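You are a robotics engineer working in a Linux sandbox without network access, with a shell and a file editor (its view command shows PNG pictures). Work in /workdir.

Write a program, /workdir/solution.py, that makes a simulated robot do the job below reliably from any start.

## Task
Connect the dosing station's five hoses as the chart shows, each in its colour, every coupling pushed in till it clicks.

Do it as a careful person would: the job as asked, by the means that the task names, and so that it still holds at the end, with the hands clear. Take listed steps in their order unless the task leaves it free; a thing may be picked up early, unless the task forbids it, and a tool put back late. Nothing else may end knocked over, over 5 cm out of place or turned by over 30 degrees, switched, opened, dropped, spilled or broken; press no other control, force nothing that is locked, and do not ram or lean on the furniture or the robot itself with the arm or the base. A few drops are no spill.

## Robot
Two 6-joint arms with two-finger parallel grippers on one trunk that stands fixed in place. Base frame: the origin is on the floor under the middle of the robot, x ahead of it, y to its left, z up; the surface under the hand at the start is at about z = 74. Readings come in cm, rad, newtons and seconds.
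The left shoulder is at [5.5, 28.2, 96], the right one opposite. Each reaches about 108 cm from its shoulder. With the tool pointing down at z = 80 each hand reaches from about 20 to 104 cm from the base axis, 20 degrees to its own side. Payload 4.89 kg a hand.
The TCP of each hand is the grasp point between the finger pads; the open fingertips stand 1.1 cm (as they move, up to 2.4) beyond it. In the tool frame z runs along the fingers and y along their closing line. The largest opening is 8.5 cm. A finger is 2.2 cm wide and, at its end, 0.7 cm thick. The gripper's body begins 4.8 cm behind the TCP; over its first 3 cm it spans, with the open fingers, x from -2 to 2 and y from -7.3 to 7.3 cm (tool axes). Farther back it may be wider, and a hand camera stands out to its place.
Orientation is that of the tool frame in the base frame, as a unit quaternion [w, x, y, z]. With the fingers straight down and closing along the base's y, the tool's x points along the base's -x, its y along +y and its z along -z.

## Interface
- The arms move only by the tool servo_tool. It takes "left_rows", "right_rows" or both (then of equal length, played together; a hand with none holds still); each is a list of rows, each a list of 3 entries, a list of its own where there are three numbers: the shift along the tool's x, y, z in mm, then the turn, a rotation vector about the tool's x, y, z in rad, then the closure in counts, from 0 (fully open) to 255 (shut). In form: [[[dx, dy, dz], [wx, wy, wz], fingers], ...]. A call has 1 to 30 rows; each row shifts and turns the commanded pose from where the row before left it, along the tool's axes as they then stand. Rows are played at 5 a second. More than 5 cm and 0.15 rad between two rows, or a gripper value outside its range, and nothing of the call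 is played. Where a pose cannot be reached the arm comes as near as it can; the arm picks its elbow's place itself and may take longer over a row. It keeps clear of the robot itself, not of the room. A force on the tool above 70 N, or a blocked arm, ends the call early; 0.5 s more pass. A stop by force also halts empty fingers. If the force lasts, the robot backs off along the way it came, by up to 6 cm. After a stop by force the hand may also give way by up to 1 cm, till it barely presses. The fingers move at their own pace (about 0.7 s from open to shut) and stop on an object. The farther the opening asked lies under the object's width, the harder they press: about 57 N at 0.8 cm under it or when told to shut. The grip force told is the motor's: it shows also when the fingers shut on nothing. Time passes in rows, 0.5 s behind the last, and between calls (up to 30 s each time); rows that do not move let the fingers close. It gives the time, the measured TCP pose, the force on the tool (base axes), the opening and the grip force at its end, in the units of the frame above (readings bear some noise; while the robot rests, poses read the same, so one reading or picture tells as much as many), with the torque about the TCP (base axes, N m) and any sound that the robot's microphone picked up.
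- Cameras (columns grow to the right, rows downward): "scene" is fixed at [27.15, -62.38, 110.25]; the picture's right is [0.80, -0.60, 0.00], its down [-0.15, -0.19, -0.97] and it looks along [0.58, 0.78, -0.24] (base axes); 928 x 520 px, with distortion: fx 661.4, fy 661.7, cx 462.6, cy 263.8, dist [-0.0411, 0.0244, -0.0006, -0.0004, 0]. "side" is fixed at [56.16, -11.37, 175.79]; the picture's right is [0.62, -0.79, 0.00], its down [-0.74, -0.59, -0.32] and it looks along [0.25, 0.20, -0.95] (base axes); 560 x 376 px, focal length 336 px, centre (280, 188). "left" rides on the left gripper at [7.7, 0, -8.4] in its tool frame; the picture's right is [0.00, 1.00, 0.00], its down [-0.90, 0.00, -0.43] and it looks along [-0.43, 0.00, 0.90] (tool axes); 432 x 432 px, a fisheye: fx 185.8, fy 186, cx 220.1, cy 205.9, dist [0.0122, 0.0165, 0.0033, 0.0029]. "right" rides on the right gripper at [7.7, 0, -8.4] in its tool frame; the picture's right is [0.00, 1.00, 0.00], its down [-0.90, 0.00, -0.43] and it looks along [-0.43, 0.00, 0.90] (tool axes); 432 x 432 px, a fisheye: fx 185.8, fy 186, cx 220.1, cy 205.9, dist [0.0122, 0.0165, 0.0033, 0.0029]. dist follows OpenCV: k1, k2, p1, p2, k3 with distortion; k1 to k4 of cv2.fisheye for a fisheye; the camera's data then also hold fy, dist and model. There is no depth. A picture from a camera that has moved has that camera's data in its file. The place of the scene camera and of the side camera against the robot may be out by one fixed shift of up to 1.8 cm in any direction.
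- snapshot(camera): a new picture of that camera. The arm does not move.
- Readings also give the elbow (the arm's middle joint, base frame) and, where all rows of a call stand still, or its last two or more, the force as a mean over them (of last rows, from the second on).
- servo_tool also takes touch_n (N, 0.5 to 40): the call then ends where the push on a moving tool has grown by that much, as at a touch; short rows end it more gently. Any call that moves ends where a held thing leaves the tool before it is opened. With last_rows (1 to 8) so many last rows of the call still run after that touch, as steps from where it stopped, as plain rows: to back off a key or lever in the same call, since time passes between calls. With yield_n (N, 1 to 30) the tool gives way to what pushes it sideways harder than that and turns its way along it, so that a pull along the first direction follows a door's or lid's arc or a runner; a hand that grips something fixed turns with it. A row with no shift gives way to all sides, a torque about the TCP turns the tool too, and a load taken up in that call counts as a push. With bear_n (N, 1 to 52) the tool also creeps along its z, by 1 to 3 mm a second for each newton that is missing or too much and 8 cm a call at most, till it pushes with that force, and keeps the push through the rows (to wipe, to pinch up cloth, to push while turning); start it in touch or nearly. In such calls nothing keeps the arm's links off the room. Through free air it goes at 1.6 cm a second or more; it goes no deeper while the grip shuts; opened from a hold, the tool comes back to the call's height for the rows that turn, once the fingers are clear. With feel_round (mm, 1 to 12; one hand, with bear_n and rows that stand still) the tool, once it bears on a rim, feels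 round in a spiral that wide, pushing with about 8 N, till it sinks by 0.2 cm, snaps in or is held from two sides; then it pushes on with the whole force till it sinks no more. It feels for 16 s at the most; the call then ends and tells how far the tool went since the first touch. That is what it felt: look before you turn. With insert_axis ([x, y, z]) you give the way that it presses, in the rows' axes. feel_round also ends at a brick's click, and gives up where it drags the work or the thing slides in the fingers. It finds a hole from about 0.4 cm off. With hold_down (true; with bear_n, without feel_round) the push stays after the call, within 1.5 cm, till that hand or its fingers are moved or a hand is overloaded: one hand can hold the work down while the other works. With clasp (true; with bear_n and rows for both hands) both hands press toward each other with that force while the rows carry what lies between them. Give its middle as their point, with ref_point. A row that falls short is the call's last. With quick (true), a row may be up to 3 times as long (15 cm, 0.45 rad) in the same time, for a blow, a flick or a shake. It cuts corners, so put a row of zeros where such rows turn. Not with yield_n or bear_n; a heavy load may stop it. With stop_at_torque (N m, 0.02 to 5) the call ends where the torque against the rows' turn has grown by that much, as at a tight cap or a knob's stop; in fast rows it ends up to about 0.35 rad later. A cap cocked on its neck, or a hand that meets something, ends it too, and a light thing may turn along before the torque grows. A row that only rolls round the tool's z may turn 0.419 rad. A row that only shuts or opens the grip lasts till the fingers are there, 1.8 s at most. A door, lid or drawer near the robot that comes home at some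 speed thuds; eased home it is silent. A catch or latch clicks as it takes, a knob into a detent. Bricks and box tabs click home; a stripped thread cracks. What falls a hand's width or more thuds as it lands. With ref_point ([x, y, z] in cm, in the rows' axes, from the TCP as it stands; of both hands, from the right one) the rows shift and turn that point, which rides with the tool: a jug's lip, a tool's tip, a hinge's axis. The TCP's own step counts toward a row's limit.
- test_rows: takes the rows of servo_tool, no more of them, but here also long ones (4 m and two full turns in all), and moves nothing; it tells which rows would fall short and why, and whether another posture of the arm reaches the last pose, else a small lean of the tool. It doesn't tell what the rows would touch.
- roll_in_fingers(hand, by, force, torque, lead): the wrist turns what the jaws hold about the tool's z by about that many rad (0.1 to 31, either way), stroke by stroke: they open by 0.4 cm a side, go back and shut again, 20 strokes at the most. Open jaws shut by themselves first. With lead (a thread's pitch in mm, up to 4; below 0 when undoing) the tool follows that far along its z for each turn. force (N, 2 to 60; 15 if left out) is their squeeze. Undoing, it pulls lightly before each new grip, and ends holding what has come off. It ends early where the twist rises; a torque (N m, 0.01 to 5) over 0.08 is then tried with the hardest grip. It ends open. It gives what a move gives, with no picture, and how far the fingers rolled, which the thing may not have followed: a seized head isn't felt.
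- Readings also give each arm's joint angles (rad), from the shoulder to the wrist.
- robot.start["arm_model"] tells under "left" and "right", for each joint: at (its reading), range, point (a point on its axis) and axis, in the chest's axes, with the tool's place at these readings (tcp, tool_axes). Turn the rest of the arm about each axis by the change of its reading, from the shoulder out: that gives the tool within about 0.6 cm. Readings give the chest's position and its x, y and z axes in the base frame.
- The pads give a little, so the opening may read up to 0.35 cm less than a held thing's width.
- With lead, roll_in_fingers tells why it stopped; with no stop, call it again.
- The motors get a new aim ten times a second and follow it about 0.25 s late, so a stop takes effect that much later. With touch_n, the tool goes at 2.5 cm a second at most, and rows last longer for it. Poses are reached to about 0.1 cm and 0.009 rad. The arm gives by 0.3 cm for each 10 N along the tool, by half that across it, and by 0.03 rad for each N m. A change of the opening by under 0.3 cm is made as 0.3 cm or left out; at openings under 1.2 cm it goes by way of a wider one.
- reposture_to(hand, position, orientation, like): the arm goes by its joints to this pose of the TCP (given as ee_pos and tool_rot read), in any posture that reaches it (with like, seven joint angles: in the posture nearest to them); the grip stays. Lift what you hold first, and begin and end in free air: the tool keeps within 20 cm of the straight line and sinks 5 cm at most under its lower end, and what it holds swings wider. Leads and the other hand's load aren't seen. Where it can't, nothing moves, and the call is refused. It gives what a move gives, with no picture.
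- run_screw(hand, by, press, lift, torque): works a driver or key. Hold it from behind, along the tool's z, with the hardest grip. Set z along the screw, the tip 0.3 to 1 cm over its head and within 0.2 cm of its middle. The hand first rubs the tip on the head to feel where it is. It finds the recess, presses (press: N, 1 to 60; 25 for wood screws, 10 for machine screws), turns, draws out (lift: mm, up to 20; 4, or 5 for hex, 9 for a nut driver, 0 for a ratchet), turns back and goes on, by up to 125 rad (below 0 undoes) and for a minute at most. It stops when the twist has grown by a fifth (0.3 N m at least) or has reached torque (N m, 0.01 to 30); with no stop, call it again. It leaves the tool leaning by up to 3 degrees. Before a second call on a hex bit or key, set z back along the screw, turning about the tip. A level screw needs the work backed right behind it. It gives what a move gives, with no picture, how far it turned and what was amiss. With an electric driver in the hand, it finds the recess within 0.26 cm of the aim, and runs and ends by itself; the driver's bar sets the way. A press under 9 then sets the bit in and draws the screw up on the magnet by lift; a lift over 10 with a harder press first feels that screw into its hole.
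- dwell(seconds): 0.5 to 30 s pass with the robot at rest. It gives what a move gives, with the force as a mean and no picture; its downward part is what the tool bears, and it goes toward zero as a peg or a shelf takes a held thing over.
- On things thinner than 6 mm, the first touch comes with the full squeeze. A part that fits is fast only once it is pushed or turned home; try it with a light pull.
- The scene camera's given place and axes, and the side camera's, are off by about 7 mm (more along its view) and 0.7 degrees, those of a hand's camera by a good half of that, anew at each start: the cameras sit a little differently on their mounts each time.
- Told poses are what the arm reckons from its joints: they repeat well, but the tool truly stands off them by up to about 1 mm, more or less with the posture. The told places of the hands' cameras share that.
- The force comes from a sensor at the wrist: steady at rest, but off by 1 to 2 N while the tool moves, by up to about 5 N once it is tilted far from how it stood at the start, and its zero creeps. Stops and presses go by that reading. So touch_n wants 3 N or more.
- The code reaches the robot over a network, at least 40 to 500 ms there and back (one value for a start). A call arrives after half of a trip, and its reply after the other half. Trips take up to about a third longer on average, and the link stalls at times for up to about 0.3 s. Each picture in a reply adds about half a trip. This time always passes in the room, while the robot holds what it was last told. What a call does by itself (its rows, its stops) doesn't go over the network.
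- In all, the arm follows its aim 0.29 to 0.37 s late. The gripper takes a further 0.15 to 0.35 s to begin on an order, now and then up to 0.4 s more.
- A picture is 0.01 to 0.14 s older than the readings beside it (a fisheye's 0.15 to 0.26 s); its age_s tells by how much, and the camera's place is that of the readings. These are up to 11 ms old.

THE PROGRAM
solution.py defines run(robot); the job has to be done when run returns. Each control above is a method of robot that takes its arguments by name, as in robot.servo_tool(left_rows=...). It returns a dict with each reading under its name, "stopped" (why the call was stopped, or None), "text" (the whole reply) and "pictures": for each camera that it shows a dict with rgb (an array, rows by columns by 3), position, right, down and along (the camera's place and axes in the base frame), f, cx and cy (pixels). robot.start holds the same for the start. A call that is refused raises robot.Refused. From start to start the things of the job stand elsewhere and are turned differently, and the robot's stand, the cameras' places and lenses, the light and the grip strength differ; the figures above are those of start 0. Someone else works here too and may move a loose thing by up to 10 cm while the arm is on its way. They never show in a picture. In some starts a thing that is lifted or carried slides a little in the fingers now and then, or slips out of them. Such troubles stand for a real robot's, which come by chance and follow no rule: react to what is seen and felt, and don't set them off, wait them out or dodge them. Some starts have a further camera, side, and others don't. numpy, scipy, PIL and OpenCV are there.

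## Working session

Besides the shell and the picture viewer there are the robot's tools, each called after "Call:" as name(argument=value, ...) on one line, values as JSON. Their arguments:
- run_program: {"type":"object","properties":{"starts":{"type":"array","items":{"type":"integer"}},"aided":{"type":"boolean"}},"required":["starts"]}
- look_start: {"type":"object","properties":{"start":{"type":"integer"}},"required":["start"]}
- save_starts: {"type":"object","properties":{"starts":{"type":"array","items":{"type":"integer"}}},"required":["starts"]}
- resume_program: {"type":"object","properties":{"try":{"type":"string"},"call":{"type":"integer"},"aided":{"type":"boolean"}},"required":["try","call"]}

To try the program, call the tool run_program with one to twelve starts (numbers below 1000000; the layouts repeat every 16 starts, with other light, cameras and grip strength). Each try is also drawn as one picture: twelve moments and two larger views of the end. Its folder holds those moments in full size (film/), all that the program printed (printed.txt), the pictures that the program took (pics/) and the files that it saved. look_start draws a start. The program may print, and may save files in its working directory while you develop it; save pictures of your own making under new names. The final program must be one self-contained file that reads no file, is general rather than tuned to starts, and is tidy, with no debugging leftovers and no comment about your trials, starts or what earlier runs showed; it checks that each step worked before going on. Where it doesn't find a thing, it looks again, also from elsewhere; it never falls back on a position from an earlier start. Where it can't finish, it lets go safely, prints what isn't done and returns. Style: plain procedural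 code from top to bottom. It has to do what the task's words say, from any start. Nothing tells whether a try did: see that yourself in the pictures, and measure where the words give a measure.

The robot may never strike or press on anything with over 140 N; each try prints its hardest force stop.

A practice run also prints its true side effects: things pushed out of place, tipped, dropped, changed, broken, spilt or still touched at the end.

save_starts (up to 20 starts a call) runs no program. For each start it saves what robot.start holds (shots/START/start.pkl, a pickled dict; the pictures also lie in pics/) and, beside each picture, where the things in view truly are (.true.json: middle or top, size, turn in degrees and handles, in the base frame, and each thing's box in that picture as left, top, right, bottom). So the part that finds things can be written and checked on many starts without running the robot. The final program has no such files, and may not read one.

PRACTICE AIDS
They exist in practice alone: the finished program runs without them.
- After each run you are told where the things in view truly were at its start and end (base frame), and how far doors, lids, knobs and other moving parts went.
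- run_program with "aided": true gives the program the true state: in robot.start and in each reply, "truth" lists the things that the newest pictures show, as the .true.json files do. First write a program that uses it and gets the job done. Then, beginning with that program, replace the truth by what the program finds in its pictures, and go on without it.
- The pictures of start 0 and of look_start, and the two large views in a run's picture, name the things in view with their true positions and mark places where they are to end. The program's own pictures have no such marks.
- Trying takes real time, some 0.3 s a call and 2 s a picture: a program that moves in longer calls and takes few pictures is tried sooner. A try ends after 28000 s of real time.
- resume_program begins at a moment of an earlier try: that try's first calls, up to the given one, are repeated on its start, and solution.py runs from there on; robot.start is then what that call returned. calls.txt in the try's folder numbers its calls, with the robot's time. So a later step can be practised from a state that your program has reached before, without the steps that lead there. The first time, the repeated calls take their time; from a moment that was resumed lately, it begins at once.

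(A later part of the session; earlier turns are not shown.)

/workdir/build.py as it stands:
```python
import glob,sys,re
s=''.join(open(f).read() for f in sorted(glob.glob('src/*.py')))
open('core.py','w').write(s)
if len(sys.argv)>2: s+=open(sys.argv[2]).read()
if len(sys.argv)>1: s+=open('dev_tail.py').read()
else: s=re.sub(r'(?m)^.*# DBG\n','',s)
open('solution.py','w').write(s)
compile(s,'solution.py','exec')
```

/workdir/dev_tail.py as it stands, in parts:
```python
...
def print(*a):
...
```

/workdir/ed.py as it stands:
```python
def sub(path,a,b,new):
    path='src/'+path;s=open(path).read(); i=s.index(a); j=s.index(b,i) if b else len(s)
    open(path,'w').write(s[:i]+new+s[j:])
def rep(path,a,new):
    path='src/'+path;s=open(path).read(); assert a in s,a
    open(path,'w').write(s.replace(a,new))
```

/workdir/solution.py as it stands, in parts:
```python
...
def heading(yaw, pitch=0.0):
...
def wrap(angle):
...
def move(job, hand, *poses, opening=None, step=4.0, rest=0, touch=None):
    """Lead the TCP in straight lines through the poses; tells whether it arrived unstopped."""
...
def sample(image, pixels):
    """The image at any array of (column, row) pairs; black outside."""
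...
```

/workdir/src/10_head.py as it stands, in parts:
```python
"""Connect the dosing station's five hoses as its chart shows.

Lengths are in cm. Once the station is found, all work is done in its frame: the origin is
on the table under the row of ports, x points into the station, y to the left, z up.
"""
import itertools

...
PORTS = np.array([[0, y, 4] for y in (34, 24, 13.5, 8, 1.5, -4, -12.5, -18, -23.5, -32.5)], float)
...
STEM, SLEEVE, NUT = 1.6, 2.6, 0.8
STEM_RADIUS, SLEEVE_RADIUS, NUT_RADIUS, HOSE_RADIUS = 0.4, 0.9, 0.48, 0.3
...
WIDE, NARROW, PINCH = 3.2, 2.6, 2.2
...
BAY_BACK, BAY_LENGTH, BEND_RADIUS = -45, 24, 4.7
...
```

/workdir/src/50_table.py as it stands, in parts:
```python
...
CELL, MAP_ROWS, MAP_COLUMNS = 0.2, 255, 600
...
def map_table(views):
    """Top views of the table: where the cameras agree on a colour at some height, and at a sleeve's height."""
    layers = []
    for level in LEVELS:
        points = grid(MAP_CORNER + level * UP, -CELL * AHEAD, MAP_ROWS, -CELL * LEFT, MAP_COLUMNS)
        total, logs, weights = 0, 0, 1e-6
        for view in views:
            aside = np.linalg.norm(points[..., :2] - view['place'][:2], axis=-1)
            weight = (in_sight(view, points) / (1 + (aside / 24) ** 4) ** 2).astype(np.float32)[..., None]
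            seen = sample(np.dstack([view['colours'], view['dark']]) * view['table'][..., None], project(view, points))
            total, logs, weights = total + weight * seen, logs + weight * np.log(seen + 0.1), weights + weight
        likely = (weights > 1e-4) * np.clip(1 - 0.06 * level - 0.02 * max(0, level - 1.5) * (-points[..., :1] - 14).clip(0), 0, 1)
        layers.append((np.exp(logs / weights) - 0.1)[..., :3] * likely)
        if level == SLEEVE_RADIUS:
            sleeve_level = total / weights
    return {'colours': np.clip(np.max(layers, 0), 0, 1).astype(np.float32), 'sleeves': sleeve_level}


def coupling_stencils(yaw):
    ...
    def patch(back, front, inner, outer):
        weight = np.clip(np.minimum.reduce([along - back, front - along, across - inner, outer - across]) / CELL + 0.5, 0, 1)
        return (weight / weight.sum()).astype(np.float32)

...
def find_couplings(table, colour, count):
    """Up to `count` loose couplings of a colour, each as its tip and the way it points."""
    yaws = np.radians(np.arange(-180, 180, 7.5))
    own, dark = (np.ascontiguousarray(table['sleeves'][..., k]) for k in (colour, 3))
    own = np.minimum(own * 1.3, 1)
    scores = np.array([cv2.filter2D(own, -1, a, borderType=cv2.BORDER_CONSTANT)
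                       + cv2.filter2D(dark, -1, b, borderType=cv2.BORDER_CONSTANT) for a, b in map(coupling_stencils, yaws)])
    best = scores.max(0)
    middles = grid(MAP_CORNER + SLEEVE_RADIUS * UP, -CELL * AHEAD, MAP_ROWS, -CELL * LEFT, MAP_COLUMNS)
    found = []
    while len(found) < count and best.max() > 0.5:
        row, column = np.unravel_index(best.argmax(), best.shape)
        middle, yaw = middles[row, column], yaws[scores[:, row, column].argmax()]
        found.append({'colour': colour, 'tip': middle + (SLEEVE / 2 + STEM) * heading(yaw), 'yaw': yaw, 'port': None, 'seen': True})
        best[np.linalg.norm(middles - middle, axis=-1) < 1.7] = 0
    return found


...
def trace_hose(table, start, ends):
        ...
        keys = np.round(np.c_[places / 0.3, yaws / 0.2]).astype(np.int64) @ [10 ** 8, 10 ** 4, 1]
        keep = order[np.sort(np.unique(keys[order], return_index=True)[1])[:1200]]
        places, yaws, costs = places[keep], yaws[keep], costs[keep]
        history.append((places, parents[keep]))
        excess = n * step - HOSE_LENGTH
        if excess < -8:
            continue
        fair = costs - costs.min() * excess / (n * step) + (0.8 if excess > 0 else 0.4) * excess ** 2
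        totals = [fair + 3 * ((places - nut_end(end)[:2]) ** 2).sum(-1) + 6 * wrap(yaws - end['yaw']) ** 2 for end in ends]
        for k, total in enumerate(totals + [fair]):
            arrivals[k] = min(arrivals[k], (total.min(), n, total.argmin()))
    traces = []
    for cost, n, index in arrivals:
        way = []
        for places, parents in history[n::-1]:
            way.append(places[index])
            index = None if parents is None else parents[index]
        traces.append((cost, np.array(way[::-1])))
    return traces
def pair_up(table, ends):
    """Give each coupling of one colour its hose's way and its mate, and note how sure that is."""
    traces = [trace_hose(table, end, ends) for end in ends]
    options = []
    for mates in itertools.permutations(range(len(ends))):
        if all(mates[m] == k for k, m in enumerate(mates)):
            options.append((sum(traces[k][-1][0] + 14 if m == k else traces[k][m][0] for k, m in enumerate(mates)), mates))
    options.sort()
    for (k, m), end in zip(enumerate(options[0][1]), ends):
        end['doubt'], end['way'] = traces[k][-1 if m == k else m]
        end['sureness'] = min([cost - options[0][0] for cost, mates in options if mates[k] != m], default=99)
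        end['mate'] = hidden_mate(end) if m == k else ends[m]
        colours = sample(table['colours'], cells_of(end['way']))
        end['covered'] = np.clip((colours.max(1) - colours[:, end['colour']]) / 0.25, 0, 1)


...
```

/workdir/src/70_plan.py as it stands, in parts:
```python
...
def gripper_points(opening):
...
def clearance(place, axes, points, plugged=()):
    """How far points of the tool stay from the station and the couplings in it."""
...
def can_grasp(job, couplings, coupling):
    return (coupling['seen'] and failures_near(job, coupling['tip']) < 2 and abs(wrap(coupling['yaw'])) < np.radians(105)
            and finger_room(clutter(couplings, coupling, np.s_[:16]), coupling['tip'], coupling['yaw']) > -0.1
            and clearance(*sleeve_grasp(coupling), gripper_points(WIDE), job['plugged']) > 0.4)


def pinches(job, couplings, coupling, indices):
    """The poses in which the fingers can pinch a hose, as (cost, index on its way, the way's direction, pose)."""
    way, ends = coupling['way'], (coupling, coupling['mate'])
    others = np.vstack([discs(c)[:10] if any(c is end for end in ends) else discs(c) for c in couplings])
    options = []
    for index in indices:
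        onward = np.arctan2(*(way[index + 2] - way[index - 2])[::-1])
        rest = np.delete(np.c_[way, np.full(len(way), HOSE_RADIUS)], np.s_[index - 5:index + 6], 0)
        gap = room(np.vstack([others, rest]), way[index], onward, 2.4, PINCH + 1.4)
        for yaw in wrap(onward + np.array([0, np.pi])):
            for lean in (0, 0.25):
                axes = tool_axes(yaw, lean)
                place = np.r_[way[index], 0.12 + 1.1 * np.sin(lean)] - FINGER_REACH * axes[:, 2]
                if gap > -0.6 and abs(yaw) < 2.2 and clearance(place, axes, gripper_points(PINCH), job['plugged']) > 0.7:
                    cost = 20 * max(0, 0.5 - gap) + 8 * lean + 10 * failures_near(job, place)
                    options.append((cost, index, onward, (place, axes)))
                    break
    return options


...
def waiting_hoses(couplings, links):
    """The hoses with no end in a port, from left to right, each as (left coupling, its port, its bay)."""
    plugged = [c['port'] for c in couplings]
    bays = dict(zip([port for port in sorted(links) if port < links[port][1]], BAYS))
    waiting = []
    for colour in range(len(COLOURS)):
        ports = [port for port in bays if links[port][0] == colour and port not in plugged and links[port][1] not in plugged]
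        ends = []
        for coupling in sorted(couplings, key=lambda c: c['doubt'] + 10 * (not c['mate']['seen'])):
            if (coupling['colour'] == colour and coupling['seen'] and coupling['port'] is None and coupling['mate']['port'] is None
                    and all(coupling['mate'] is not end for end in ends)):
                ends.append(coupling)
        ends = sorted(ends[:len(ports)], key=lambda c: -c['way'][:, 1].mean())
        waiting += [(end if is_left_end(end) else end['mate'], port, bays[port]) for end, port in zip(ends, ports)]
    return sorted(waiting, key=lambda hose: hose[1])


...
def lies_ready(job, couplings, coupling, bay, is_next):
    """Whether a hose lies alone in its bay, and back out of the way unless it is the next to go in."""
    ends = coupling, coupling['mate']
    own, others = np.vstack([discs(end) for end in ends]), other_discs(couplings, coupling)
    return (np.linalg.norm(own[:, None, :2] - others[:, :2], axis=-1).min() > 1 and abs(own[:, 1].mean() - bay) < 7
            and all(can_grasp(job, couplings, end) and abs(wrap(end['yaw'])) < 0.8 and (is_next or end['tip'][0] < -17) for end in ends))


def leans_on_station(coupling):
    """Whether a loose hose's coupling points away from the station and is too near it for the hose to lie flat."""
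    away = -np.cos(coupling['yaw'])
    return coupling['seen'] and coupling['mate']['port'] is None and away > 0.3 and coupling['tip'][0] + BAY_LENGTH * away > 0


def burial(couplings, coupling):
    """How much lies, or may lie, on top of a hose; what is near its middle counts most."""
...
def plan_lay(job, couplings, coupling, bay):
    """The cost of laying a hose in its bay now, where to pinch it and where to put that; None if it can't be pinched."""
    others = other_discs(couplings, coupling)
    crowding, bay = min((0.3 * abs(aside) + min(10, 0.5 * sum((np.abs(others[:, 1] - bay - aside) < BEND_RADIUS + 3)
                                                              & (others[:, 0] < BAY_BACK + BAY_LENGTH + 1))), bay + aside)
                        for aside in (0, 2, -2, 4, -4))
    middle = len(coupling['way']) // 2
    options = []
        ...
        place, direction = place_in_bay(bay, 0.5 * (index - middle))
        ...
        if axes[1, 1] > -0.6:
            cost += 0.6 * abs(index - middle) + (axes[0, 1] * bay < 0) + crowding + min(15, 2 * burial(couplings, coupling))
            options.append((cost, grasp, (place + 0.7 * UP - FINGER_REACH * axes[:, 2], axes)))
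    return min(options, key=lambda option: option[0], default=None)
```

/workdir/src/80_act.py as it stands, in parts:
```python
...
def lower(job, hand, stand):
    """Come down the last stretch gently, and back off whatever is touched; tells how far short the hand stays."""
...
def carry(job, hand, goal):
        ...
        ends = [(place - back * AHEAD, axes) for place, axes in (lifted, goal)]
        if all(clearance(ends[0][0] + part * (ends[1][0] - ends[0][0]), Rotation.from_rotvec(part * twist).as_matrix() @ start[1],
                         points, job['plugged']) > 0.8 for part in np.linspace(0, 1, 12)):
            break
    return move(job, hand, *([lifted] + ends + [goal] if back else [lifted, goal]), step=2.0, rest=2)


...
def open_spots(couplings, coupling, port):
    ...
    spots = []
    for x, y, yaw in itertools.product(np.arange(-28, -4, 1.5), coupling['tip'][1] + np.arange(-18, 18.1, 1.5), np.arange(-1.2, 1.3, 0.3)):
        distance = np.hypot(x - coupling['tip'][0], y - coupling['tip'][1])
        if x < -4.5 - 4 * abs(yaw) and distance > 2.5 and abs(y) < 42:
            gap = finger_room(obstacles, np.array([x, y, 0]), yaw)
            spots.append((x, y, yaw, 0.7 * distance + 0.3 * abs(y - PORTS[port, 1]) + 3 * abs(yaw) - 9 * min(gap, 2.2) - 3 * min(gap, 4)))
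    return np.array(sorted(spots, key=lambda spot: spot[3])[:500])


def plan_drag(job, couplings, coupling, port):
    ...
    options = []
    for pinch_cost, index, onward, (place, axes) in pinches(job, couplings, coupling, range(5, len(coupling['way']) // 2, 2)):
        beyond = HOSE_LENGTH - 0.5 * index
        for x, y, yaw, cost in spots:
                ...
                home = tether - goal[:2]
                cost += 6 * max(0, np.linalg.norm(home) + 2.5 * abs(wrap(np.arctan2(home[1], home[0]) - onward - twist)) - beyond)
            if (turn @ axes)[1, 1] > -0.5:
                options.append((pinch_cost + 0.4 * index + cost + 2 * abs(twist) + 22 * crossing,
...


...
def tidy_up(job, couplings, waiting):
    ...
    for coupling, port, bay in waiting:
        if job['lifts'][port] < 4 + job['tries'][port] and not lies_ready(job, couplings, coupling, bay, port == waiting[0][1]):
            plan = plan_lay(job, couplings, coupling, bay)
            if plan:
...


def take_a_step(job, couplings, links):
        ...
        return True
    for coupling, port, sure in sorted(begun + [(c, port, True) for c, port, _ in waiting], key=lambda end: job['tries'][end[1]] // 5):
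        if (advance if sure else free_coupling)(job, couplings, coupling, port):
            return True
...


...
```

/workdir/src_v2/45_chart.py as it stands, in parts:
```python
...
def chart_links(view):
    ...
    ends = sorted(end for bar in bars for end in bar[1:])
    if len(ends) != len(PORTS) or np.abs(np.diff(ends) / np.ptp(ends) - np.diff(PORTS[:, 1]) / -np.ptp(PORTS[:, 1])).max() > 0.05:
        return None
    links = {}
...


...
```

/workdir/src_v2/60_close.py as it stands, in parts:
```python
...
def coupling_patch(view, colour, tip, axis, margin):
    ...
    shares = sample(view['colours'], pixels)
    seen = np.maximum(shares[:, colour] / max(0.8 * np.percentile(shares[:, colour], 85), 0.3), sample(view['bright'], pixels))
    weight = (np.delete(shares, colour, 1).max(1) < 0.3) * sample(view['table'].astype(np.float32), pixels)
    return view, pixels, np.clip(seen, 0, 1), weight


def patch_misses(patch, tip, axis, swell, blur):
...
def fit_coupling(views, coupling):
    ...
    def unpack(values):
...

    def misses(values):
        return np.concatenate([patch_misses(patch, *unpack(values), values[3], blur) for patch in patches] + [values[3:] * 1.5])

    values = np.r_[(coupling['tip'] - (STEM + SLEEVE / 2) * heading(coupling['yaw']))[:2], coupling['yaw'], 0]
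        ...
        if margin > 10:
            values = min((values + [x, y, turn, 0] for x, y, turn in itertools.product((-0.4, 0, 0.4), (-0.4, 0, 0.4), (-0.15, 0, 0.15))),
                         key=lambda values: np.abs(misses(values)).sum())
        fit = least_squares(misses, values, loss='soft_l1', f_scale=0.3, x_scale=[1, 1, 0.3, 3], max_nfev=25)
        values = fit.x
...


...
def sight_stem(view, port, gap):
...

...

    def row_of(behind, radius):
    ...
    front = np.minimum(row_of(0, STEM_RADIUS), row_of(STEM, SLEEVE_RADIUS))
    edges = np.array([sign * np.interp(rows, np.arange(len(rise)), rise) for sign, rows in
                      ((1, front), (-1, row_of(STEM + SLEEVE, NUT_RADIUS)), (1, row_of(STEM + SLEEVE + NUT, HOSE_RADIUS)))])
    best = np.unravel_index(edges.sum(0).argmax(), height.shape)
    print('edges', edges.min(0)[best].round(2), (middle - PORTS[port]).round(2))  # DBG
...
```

```bash
cd /workdir && cp -r src src_v3 && python3 - <<'E'
from ed import *
rep('45_chart.py',"""    if len(ends) != len(PORTS) or np.abs(np.diff(ends) / np.ptp(ends) - np.diff(PORTS[:, 1]) / -np.ptp(PORTS[:, 1])).max() > 0.05:
""","""    spacing = -np.diff(PORTS[:, 1]) / np.ptp(PORTS[:, 1])
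    if len(ends) != len(PORTS) or np.abs(np.diff(ends) / np.ptp(ends) - spacing).max() > 0.05:
""")
rep('50_table.py',"""        likely = (weights > 1e-4) * np.clip(1 - 0.06 * level - 0.02 * max(0, level - 1.5) * (-points[..., :1] - 14).clip(0), 0, 1)
""","""        far_back = (-points[..., :1] - 14).clip(0)
        likely = (weights > 1e-4) * np.clip(1 - 0.06 * level - 0.02 * max(0, level - 1.5) * far_back, 0, 1)
""")
rep('50_table.py',"""        weight = np.clip(np.minimum.reduce([along - back, front - along, across - inner, outer - across]) / CELL + 0.5, 0, 1)
""","""        inside = np.minimum.reduce([along - back, front - along, across - inner, outer - across])
        weight = np.clip(inside / CELL + 0.5, 0, 1)
""")
rep('50_table.py',"""borderType=cv2.BORDER_CONSTANT) for a, b in map(coupling_stencils, yaws)])
""","""borderType=cv2.BORDER_CONSTANT)
                       for a, b in map(coupling_stencils, yaws)])
""")
rep('50_table.py',"""        found.append({'colour': colour, 'tip': middle + (SLEEVE / 2 + STEM) * heading(yaw), 'yaw': yaw, 'port': None, 'seen': True})
""","""        tip = middle + (SLEEVE / 2 + STEM) * heading(yaw)
        found.append({'colour': colour, 'tip': tip, 'yaw': yaw, 'port': None, 'seen': True})
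""")
rep('50_table.py',"""6 * wrap(yaws - end['yaw']) ** 2 for end in ends]
""","""6 * wrap(yaws - end['yaw']) ** 2
                  for end in ends]
""")
rep('50_table.py',"""            options.append((sum(traces[k][-1][0] + 14 if m == k else traces[k][m][0] for k, m in enumerate(mates)), mates))
""","""            cost = sum(traces[k][-1][0] + 14 if m == k else traces[k][m][0] for k, m in enumerate(mates))
            options.append((cost, mates))
""")
rep('60_close.py',"""    seen = np.maximum(shares[:, colour] / max(0.8 * np.percentile(shares[:, colour], 85), 0.3), sample(view['bright'], pixels))
""","""    full_colour = max(0.8 * np.percentile(shares[:, colour], 85), 0.3)
    seen = np.maximum(shares[:, colour] / full_colour, sample(view['bright'], pixels))
""")
rep('60_close.py',"""        return np.concatenate([patch_misses(patch, *unpack(values), values[3], blur) for patch in patches] + [values[3:] * 1.5])
""","""        in_pictures = [patch_misses(patch, *unpack(values), values[3], blur) for patch in patches]
        return np.concatenate(in_pictures + [values[3:] * 1.5])
""")
rep('60_close.py',"""            values = min((values + [x, y, turn, 0] for x, y, turn in itertools.product((-0.4, 0, 0.4), (-0.4, 0, 0.4), (-0.15, 0, 0.15))),
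                         key=lambda values: np.abs(misses(values)).sum())
""","""            nudges = itertools.product((-0.4, 0, 0.4), (-0.4, 0, 0.4), (-0.15, 0, 0.15), (0,))
            values = min((values + nudge for nudge in nudges), key=lambda values: np.abs(misses(values)).sum())
""")
rep('60_close.py',"""    edges = np.array([sign * np.interp(rows, np.arange(len(rise)), rise) for sign, rows in
                      ((1, front), (-1, row_of(STEM + SLEEVE, NUT_RADIUS)), (1, row_of(STEM + SLEEVE + NUT, HOSE_RADIUS)))])
""","""    nut, hose = row_of(STEM + SLEEVE, NUT_RADIUS), row_of(STEM + SLEEVE + NUT, HOSE_RADIUS)
    edges = np.array([sign * np.interp(rows, np.arange(len(rise)), rise)
                      for sign, rows in ((1, front), (-1, nut), (1, hose))])
""")
rep('70_plan.py',"""< 2 and abs(wrap(coupling['yaw'])) < np.radians(105)
""","""< 2
            and abs(wrap(coupling['yaw'])) < np.radians(105)
""")
rep('70_plan.py',"""                if gap > -0.6 and abs(yaw) < 2.2 and clearance(place, axes, gripper_points(PINCH), job['plugged']) > 0.7:
""","""                if (gap > -0.6 and abs(yaw) < 2.2
                        and clearance(place, axes, gripper_points(PINCH), job['plugged']) > 0.7):
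""")
rep('70_plan.py',"""        ports = [port for port in bays if links[port][0] == colour and port not in plugged and links[port][1] not in plugged]
""","""        ports = [port for port in bays
                 if links[port][0] == colour and port not in plugged and links[port][1] not in plugged]
""")
rep('70_plan.py',"""coupling['port'] is None and coupling['mate']['port'] is None
                    and all(""","""coupling['port'] is None
                    and coupling['mate']['port'] is None and all(""")
rep('70_plan.py',"""    return (np.linalg.norm(own[:, None, :2] - others[:, :2], axis=-1).min() > 1 and abs(own[:, 1].mean() - bay) < 7
            and all(can_grasp(job, couplings, end) and abs(wrap(end['yaw'])) < 0.8 and (is_next or end['tip'][0] < -17) for end in ends))
""","""    return (np.linalg.norm(own[:, None, :2] - others[:, :2], axis=-1).min() > 1 and abs(own[:, 1].mean() - bay) < 7
            and all(can_grasp(job, couplings, end) and abs(wrap(end['yaw'])) < 0.8 for end in ends)
            and (is_next or all(end['tip'][0] < -17 for end in ends)))
""")
rep('70_plan.py',"""is None and away > 0.3 and coupling['tip'][0] + BAY_LENGTH * away > 0
""","""is None
            and away > 0.3 and coupling['tip'][0] + BAY_LENGTH * away > 0)
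""")
rep('70_plan.py',"    return coupling['seen'] and coupling['mate']['port'] is None\n","    return (coupling['seen'] and coupling['mate']['port'] is None\n")
rep('70_plan.py',"The cost of laying a hose in its bay now, where to pinch it and where to put that; None if it can't be pinched.","The cost of laying a hose in its bay now, where to pinch it and where to put that; or None.")
rep('70_plan.py',"""    crowding, bay = min((0.3 * abs(aside) + min(10, 0.5 * sum((np.abs(others[:, 1] - bay - aside) < BEND_RADIUS + 3)
                                                              & (others[:, 0] < BAY_BACK + BAY_LENGTH + 1))), bay + aside)
                        for aside in (0, 2, -2, 4, -4))
""","""    taken = others[others[:, 0] < BAY_BACK + BAY_LENGTH + 1, 1]
    crowding, bay = min((0.3 * abs(y - bay) + min(10, 0.5 * sum(np.abs(taken - y) < BEND_RADIUS + 3)), y)
                        for y in range(bay - 4, bay + 5, 2))
    hindrance = crowding + min(15, 2 * burial(couplings, coupling))
""")
rep('70_plan.py',"+ crowding + min(15, 2 * burial(couplings, coupling))\n            options","+ hindrance\n            options")
rep('80_act.py',"""        if all(clearance(ends[0][0] + part * (ends[1][0] - ends[0][0]), Rotation.from_rotvec(part * twist).as_matrix() @ start[1],
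                         points, job['plugged']) > 0.8 for part in np.linspace(0, 1, 12)):
""","""        passed = [((1 - part) * ends[0][0] + part * ends[1][0], Rotation.from_rotvec(part * twist).as_matrix() @ start[1])
                  for part in np.linspace(0, 1, 12)]
        if all(clearance(place, axes, points, job['plugged']) > 0.8 for place, axes in passed):
""")
rep('80_act.py',"""    for x, y, yaw in itertools.product(np.arange(-28, -4, 1.5), coupling['tip'][1] + np.arange(-18, 18.1, 1.5), np.arange(-1.2, 1.3, 0.3)):
""","""    for x, y, yaw in itertools.product(np.arange(-28, -4, 1.5), coupling['tip'][1] + np.arange(-18, 18.1, 1.5),
                                       np.arange(-1.2, 1.3, 0.3)):
""")
rep('80_act.py',"""            spots.append((x, y, yaw, 0.7 * distance + 0.3 * abs(y - PORTS[port, 1]) + 3 * abs(yaw) - 9 * min(gap, 2.2) - 3 * min(gap, 4)))
""","""            effort = 0.7 * distance + 0.3 * abs(y - PORTS[port, 1]) + 3 * abs(yaw)
            spots.append((x, y, yaw, effort - 9 * min(gap, 2.2) - 3 * min(gap, 4)))
""")
rep('80_act.py',"""    for pinch_cost, index, onward, (place, axes) in pinches(job, couplings, coupling, range(5, len(coupling['way']) // 2, 2)):
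""","""    near_half = range(5, len(coupling['way']) // 2, 2)
    for pinch_cost, index, onward, (place, axes) in pinches(job, couplings, coupling, near_half):
""")
rep('80_act.py',"""                cost += 6 * max(0, np.linalg.norm(home) + 2.5 * abs(wrap(np.arctan2(home[1], home[0]) - onward - twist)) - beyond)
""","""                bend = abs(wrap(np.arctan2(home[1], home[0]) - onward - twist))
                cost += 6 * max(0, np.linalg.norm(home) + 2.5 * bend - beyond)
""")
rep('80_act.py',"""        if job['lifts'][port] < 4 + job['tries'][port] and not lies_ready(job, couplings, coupling, bay, port == waiting[0][1]):
""","""        is_next = port == waiting[0][1]
        if job['lifts'][port] < 4 + job['tries'][port] and not lies_ready(job, couplings, coupling, bay, is_next):
""")
rep('80_act.py',"""    for coupling, port, sure in sorted(begun + [(c, port, True) for c, port, _ in waiting], key=lambda end: job['tries'][end[1]] // 5):
""","""    ends = begun + [(coupling, port, True) for coupling, port, _ in waiting]
    for coupling, port, sure in sorted(ends, key=lambda end: job['tries'][end[1]] // 5):
""")
rep('80_act.py',"""        passed = [((1 - part) * ends[0][0] + part * ends[1][0], Rotation.from_rotvec(part * twist).as_matrix() @ start[1])
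                  for part in np.linspace(0, 1, 12)]
""","""        passed = [(place, Rotation.from_rotvec(part * twist).as_matrix() @ start[1])
                  for place, part in zip(np.linspace(ends[0][0], ends[1][0], 12), np.linspace(0, 1, 12))]
""")
rep('10_head.py','''"""Connect the dosing station's five hoses as its chart shows.

''','''"""Connect the dosing station's five hoses as its chart shows.

The hand cameras find the station and read the chart. Then the table is looked over before every
step: the hoses are laid out side by side, and plugged in from left to right till each end clicks.

''')
E
python3 build.py && awk 'length>120{print FNR": "$0}' solution.py; python3 unused.py; grep -n -i -E "#.*(start [0-9]|trial|run [0-9]|DBG|debug)" solution.py; sed -n '/taking a coupling/,$p' solution.py
```

```text
unused fn run
1255 120 ["print('The station or its chart could not be made out.')", "print('Not connected: ' + ', '.join(left) if left else 'All five hoses are connected.')"]
key never read _rows
key never read left
key never read touch_n
# ---------------------------------------------------------------- taking a coupling

def raised(stand, height):
    return np.r_[stand[0][:2], height], stand[1]


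def let_go(job, hand, opening):
    """Open the fingers and take the hand up."""
    set_opening(job, hand, opening)
    move(job, hand, raised(aim(job, hand), TRAVEL_HEIGHT), step=2.0)


def lower(job, hand, stand):
    """Come down the last stretch gently, and back off whatever is touched; tells how far short the hand stays."""
    move(job, hand, raised(stand, stand[0][2] + 3.5), rest=1)
    settle(job, hand)
    if not move(job, hand, stand, touch=6, step=0.5, rest=1):
        move(job, hand, raised(stand, max(pose(job, hand)[0][2], stand[0][2]) + 0.1), rest=1)
    return pose(job, hand)[0][2] - stand[0][2]


def holds_sleeve(job, hand):
    return abs(job['reading'][hand + '_width'] - 2 * SLEEVE_RADIUS) < 0.25


def pick(job, hand, couplings, coupling):
    """Look at a coupling from close by and take it by the sleeve; tells where its tip is in the hand."""
    grasp = sleeve_grasp(coupling)
    views = []
    for way in ([raised(grasp, TRAVEL_HEIGHT), raised(grasp, 15.5)], [raised(grasp, 8)]):
        move(job, hand, *way, opening=WIDE, rest=2)
        views.append(add_colours(look(job, hand)))
        if not still_there(views[-1], coupling['colour'], coupling['way'][:40]):
            return None
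    seen, misfit = fit_coupling(views, coupling)
    if misfit > 0.3 or np.linalg.norm(seen['tip'] - coupling['tip']) > 1.6:
        return None
    grasp = sleeve_grasp(seen)
    if clearance(*grasp, gripper_points(WIDE), job['plugged']) < 0.1:
        return None
    tight = finger_room(clutter(couplings, coupling, np.s_[:16]), seen['tip'], seen['yaw']) < 0.4
    job['closure'][hand] = counts(NARROW if tight else WIDE)
    short = lower(job, hand, grasp)
    if short > 0.4:
        return None
    set_opening(job, hand, 0)
    if not holds_sleeve(job, hand):
        return None
    place, axes = pose(job, hand)
    return axes.T @ (seen['tip'] - place) * [1, 0, 1]


def carry(job, hand, goal):
    """Lift the held coupling and take it to a pose, well clear of the station."""
    start = aim(job, hand)
    points = np.vstack([gripper_points(2 * SLEEVE_RADIUS), HELD_TIP + 0.4 * HELD_AXIS])
    lifted = np.r_[start[0][0] - 1.0, start[0][1], CARRY_HEIGHT], start[1]
    twist = Rotation.from_matrix(goal[1] @ start[1].T).as_rotvec()
    for back in (0, 3, 6, 9):
        ends = [(place - back * AHEAD, axes) for place, axes in (lifted, goal)]
        passed = [(place, Rotation.from_rotvec(part * twist).as_matrix() @ start[1])
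                  for place, part in zip(np.linspace(ends[0][0], ends[1][0], 12), np.linspace(0, 1, 12))]
        if all(clearance(place, axes, points, job['plugged']) > 0.8 for place, axes in passed):
            break
    return move(job, hand, *([lifted] + ends + [goal] if back else [lifted, goal]), step=2.0, rest=2)


def put_down(job, hand):
    """Lay the coupling, if it is still held, on the table well before the station."""
    place, axes = aim(job, hand)
    if holds_sleeve(job, hand):
        back = np.r_[min(place[0], -13), place[1:]], axes
        move(job, hand, back, step=2.0)
        lower(job, hand, raised(back, TCP_ABOVE + SLEEVE_RADIUS + 0.5))
    let_go(job, hand, WIDE)


# ---------------------------------------------------------------- plugging it in

def port_pose(port, tip_in_hand, depth, lean=LEAN):
    axes = tool_axes(0, lean)
    return PORTS[port] + depth * AHEAD - axes @ tip_in_hand, axes


def held_tip(job, hand, tip_in_hand):
    place, axes = pose(job, hand)
    return place + axes @ tip_in_hand


def press(job, hand, tip_in_hand, zero, limit):
    """Push a coupling in a little at a time, then ease off; tells whether it clicked.

    The hand gives way to the sides, and twists to and fro so that the stem doesn't bind at the catch.
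    """
    place, axes = aim(job, hand)
    tip, hard_strokes = place + axes @ tip_in_hand, 0
    for stroke in range(36):
        felt, depth = force(job, hand) - zero, held_tip(job, hand, tip_in_hand)[0]
        entered = depth > ENTERED
        hard_strokes += -felt[0] > limit - 4
        if 'snap' in job['heard'] or depth > STEM + 0.3 or hard_strokes > 6 or (not entered and -felt[0] > 19):
            break
        tip += [np.clip(0.03 * (limit + felt[0]), -0.1, 0.22), 0.012 * felt[1], 0.018 * felt[2] + 0.015 * entered]
        twisted = Rotation.from_rotvec(entered * (-1) ** stroke * TWIST * AHEAD).as_matrix() @ axes
        move(job, hand, (tip - twisted @ tip_in_hand, twisted), rest=1)
    clicked = 'snap' in job['heard']
    move(job, hand, (tip + felt[0] * np.array([0.035, 0, 0.003]) - axes @ tip_in_hand, axes), rest=1)
    return clicked or 'snap' in job['heard']


def press_from_behind(job, hand, port):
    """Push a tight coupling home by the back of its sleeve; if it won't click, take it by the sleeve again."""
    tip_in_hand = np.array([-1.1, 0, FINGER_REACH]) + (STEM + SLEEVE) * HELD_AXIS
    set_opening(job, hand, NARROW)
    move(job, hand, port_pose(port, tip_in_hand, 0.3), step=1.0, rest=1)
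    settle(job, hand)
    set_opening(job, hand, 1.25)
    if press(job, hand, tip_in_hand, force(job, hand), PUSH_FROM_BEHIND):
        return True
    set_opening(job, hand, NARROW)
    move(job, hand, port_pose(port, HELD_TIP, 1.0), step=1.0, rest=1)
    set_opening(job, hand, 0)
    return False


def insert(job, hand, port, tip_in_hand):
    """Line the held coupling up with a port by sight and push it in; tells whether it clicked home."""
    lean, zero = LEAN, force(job, hand)
    for aside, above in ((0, 0), (0, 0), (0.2, 0), (-0.2, 0), (0, 0.2), (0, -0.2)):
        move(job, hand, port_pose(port, tip_in_hand, -0.8, lean), step=1.0, touch=12)
        move(job, hand, rest=1)
        tip = held_tip(job, hand, tip_in_hand)
        seen = sight_stem(look(job, hand), port, -tip[0])
        if seen is None or not LEAN - 0.12 < lean - seen[1] < LEAN + 0.27:
            return False
        tip_in_hand = tip_in_hand + pose(job, hand)[1].T @ UP * (PORTS[port, 2] + seen[0] - tip[2])
        if abs(seen[1]) > 0.04:
            lean = max(lean - seen[1], LEAN - 0.06)
        place, axes = port_pose(port, tip_in_hand, -0.35, lean)
        move(job, hand, (place + [0, aside, above], axes), rest=1)
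        settle(job, hand)
        if press(job, hand, tip_in_hand, zero, PUSH_IN_GRIP):
            return True
        depth = held_tip(job, hand, tip_in_hand)[0]
        if depth > ENTERED:
            return holds_sleeve(job, hand) and press_from_behind(job, hand, port)
        tip_in_hand = tip_in_hand - 0.6 * depth * axes.T @ AHEAD
    return False


def plug(job, hand, port, tip_in_hand):
    """Take the held coupling to a port and push it in; tells whether it clicked home."""
    carry(job, hand, raised(port_pose(port, tip_in_hand, -3.5), CARRY_HEIGHT))
    if not holds_sleeve(job, hand):
        return False
    move(job, hand, port_pose(port, tip_in_hand, -2.2), step=2.0, rest=2)
    if insert(job, hand, port, tip_in_hand):
        return True
    place, axes = aim(job, hand)
    move(job, hand, (np.r_[-7.5, place[1:]], axes), step=0.8)
    return False


def connect(job, couplings, coupling, port):
    """One try at taking a coupling to its port; tells whether it clicked home."""
    grasp = sleeve_grasp(coupling)
    hand = choose_hand(job, [raised(grasp, TRAVEL_HEIGHT), grasp, port_pose(port, HELD_TIP, STEM + 1)])
    if hand is None:
        job['failed'].append(coupling['tip'])
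        return False
    tip_in_hand = pick(job, hand, couplings, coupling)
    if tip_in_hand is None:
        job['failed'].append(coupling['tip'])
        let_go(job, hand, WIDE)
        return False
    if not plug(job, hand, port, tip_in_hand):
        put_down(job, hand)
        return False
    set_opening(job, hand, WIDE)
    place, axes = aim(job, hand)
    away = place - 5 * axes[:, 2], axes
    move(job, hand, away, raised(away, TRAVEL_HEIGHT))
    return True


# ---------------------------------------------------------------- moving a hose

def holds_hose(job, hand):
    return abs(job['reading'][hand + '_width'] - 2 * HOSE_RADIUS) < 0.33


def pinch(job, coupling, grasp, onward):
    """Take a hose between the fingers of a hand that also reaches the poses `onward`; gives that hand."""
    job['failed'].append(grasp[0])
    hand = choose_hand(job, [raised(grasp, TRAVEL_HEIGHT), grasp] + onward)
    if hand is None:
        return None
    move(job, hand, raised(grasp, TRAVEL_HEIGHT), raised(grasp, 12), opening=PINCH, rest=2)
    near = coupling['way'][np.linalg.norm(coupling['way'] - grasp[0][:2], axis=1) < 10]
    if still_there(add_colours(look(job, hand)), coupling['colour'], near) and lower(job, hand, grasp) < 0.9:
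        set_opening(job, hand, 0.2)
        if holds_hose(job, hand):
            return hand
    let_go(job, hand, PINCH)
    return None


def lay_in_bay(job, couplings, coupling, grasp, goal):
    """Lift a hose till it hangs free, and lay it down backward so that its couplings trail ahead."""
    towards = (nut_end(coupling) + nut_end(coupling['mate'])) / 2 - grasp[0]
    top = grasp[0] + (0.6 if burial(couplings, coupling) < 1 else 0) * towards
    way = [(np.array([min(top[0], -9), top[1], 28.5]), grasp[1])]
    way += [(goal[0] + [ahead, 0, up], goal[1]) for ahead, up in ((22, 26), (13, 20), (4, 11), (0, 0))]
    hand = pinch(job, coupling, grasp, way)
    if hand:
        if not move(job, hand, *way, step=1.5, rest=1) and holds_hose(job, hand):
            lower(job, hand, raised(aim(job, hand), 6))
        let_go(job, hand, WIDE)


def draw_off_station(job, couplings):
    """Draw a hose that has fallen against the station back by a sleeve; tells whether there was such a hose."""
    for coupling in couplings:
        ahead = heading(coupling['yaw'])
        middle, axes = coupling['tip'] - (STEM + SLEEVE / 2) * ahead, tool_axes(coupling['yaw'] + np.pi, 0)
        grasp = raised((middle, axes), FINGER_REACH + 0.2)
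        if not (leans_on_station(coupling) and failures_near(job, coupling['tip']) < 2
                and clearance(*grasp, gripper_points(WIDE), job['plugged']) > 0.7):
            continue
        job['failed'].append(coupling['tip'])
        way = [(grasp[0] + by, axes) for by in ([0, 0, 2.5], [-17, 0, 2.5])]
        hand = choose_hand(job, [raised(grasp, TRAVEL_HEIGHT), grasp] + way)
        if hand:
            move(job, hand, raised(grasp, TRAVEL_HEIGHT), opening=WIDE)
            if lower(job, hand, grasp) < 0.9:
                set_opening(job, hand, 0)
                if holds_sleeve(job, hand):
                    move(job, hand, *way, step=0.5, touch=12)
                    lower(job, hand, raised(aim(job, hand), grasp[0][2] + 0.5))
            let_go(job, hand, WIDE)
            return True
    return False


def open_spots(couplings, coupling, port):
    """Places in the open for a coupling, as rows (x, y, yaw, cost)."""
    obstacles = clutter(couplings, coupling, np.s_[:])
    spots = []
    for x, y, yaw in itertools.product(np.arange(-28, -4, 1.5), coupling['tip'][1] + np.arange(-18, 18.1, 1.5),
                                       np.arange(-1.2, 1.3, 0.3)):
        distance = np.hypot(x - coupling['tip'][0], y - coupling['tip'][1])
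        if x < -4.5 - 4 * abs(yaw) and distance > 2.5 and abs(y) < 42:
            gap = finger_room(obstacles, np.array([x, y, 0]), yaw)
            effort = 0.7 * distance + 0.3 * abs(y - PORTS[port, 1]) + 3 * abs(yaw)
            spots.append((x, y, yaw, effort - 9 * min(gap, 2.2) - 3 * min(gap, 4)))
    return np.array(sorted(spots, key=lambda spot: spot[3])[:500])


def plan_drag(job, couplings, coupling, port):
    """Where to pinch a hose, where to take it, and whether the way there crosses a connected hose."""
    fixed = [c for c in couplings if c['port'] is not None or c['mate']['port'] is not None]
    fences = np.vstack([discs(c)[:, :2] for c in fixed if c is not coupling and c is not coupling['mate']] + [[99, 0]])
    tether = nut_end(coupling['mate'])[:2] if any(c is coupling for c in fixed) else None
    spots = open_spots(couplings, coupling, port)
    options = []
    near_half = range(5, len(coupling['way']) // 2, 2)
    for pinch_cost, index, onward, (place, axes) in pinches(job, couplings, coupling, near_half):
        beyond = HOSE_LENGTH - 0.5 * index
        for x, y, yaw, cost in spots:
            twist = np.clip(wrap(yaw - coupling['yaw']), -1.7, 1.7)
            turn = turn_about_z(twist)
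            goal = np.array([x, y, SLEEVE_RADIUS]) + turn @ (place - coupling['tip'])
            line = (goal - place)[:2]
            part = np.clip((fences - place[:2]) @ line / (line @ line + 1e-6), 0, 1)
            crossing = np.linalg.norm(place[:2] + part[:, None] * line - fences, axis=1).min() < 1.3
            if tether is not None:
                home = tether - goal[:2]
                bend = abs(wrap(np.arctan2(home[1], home[0]) - onward - twist))
                cost += 6 * max(0, np.linalg.norm(home) + 2.5 * bend - beyond)
            if (turn @ axes)[1, 1] > -0.5:
                options.append((pinch_cost + 0.4 * index + cost + 2 * abs(twist) + 22 * crossing,
                                (place, axes), (goal, turn @ axes), crossing))
    for _, *plan in sorted(options, key=lambda option: option[0]):
        if clearance(*plan[1], gripper_points(PINCH), job['plugged']) > 1:
            return plan
    return None


def withdraw(job, hand):
    """Take the open hand up from among connected hoses; if one catches on it, shake that off first."""
    start = aim(job, hand)
    for opening in (6, 1.5, 8.5):
        if move(job, hand, raised(start, TRAVEL_HEIGHT), step=0.5, touch=12):
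            return
        place, axes = aim(job, hand)
        move(job, hand, (place + [2, 0, -3], axes), opening=opening, step=0.5, touch=12, rest=2)


def free_coupling(job, couplings, coupling, port):
    """Draw a coupling that the fingers can't get at into the open by its hose; tells whether that was tried."""
    plan = plan_drag(job, couplings, coupling, port)
    if plan is None:
        return False
    grasp, goal, crossing = plan
    hand = pinch(job, coupling, grasp, [goal])
    if hand:
        height = grasp[0][2] + (5 if crossing else 2)
        if move(job, hand, raised(grasp, height), step=0.5, touch=9):
            move(job, hand, raised(goal, height), step=0.5, touch=9)
        move(job, hand, raised(aim(job, hand), grasp[0][2] + 1), step=0.5, touch=9)
        set_opening(job, hand, PINCH)
        withdraw(job, hand)
    return True


# ---------------------------------------------------------------- the job

def advance(job, couplings, coupling, port):
    """Plug a coupling in, or first free it; tells whether either could be tried."""
    job['tries'][port] += 1
    if not can_grasp(job, couplings, coupling):
        return free_coupling(job, couplings, coupling, port)
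    if connect(job, couplings, coupling, port):
        job['plugged'].add(port)
    return True


def tidy_up(job, couplings, waiting):
    """Lay out the easiest of the waiting hoses that don't lie ready; tells whether there was one."""
    options = []
    for coupling, port, bay in waiting:
        is_next = port == waiting[0][1]
        if job['lifts'][port] < 4 + job['tries'][port] and not lies_ready(job, couplings, coupling, bay, is_next):
            plan = plan_lay(job, couplings, coupling, bay)
            if plan:
                options.append((plan[0] + 2 * job['lifts'][port], port, coupling, plan[1], plan[2]))
    if not options:
        return False
    _, port, coupling, grasp, goal = min(options, key=lambda option: option[0])
    job['lifts'][port] += 1
    lay_in_bay(job, couplings, coupling, grasp, goal)
    return True


def take_a_step(job, couplings, links):
    """Finish a begun hose, or tidy up, or begin the next hose from the left; tells whether there was anything to do."""
    begun, waiting = begun_hoses(couplings, links), waiting_hoses(couplings, links)
    for coupling, port, sure in begun:
        if sure and job['tries'][port] < 5 and advance(job, couplings, coupling, port):
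            return True
    if draw_off_station(job, couplings) or tidy_up(job, couplings, waiting):
        return True
    ends = begun + [(coupling, port, True) for coupling, port, _ in waiting]
    for coupling, port, sure in sorted(ends, key=lambda end: job['tries'][end[1]] // 5):
        if (advance if sure else free_coupling)(job, couplings, coupling, port):
            return True
    return False


def connect_all(job, links):
    idle = 0
    for _ in range(ROUNDS):
        couplings = survey(job, links, back=(0, 3, -3, 6, 0)[idle])
        if len(job['plugged']) == len(PORTS) or idle > 3:
            return
        idle = 0 if take_a_step(job, couplings, links) else idle + 1


def run(robot):
    job = new_job(robot)
    links = find_station(job) and all(calibrate(job, hand) for hand in HANDS) and read_chart(job)
    if links:
        connect_all(job, links)
    else:
        print('The station or its chart could not be made out.')
    for hand in HANDS:
        if hand not in job['parked']:
            park(job, hand)
    left = [name for port, name in enumerate(PORT_NAMES) if port not in job['plugged']]
    print('Not connected: ' + ', '.join(left) if left else 'All five hoses are connected.')
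```

```bash
cd /workdir && python3 - <<'E'
from ed import *
rep('80_act.py',"""    short = lower(job, hand, grasp)
    print('short', round(short, 2), tight)  # DBG
    if short > 0.4:
""","""    if lower(job, hand, grasp) > 0.4:
""")
rep('80_act.py',"    return move(job, hand, *([lifted] + ends","    move(job, hand, *([lifted] + ends")
E
python3 build.py && python3 unused.py && cp solution.py clean_v3.py && md5sum solution.py
```

```text
unused fn run
1254 120 ["print('The station or its chart could not be made out.')", "print('Not connected: ' + ', '.join(left) if left else 'All five hoses are connected.')"]
key never read _rows
key never read left
key never read touch_n
06ac7369a17abfaa2eed2ab640948c14  solution.py
```

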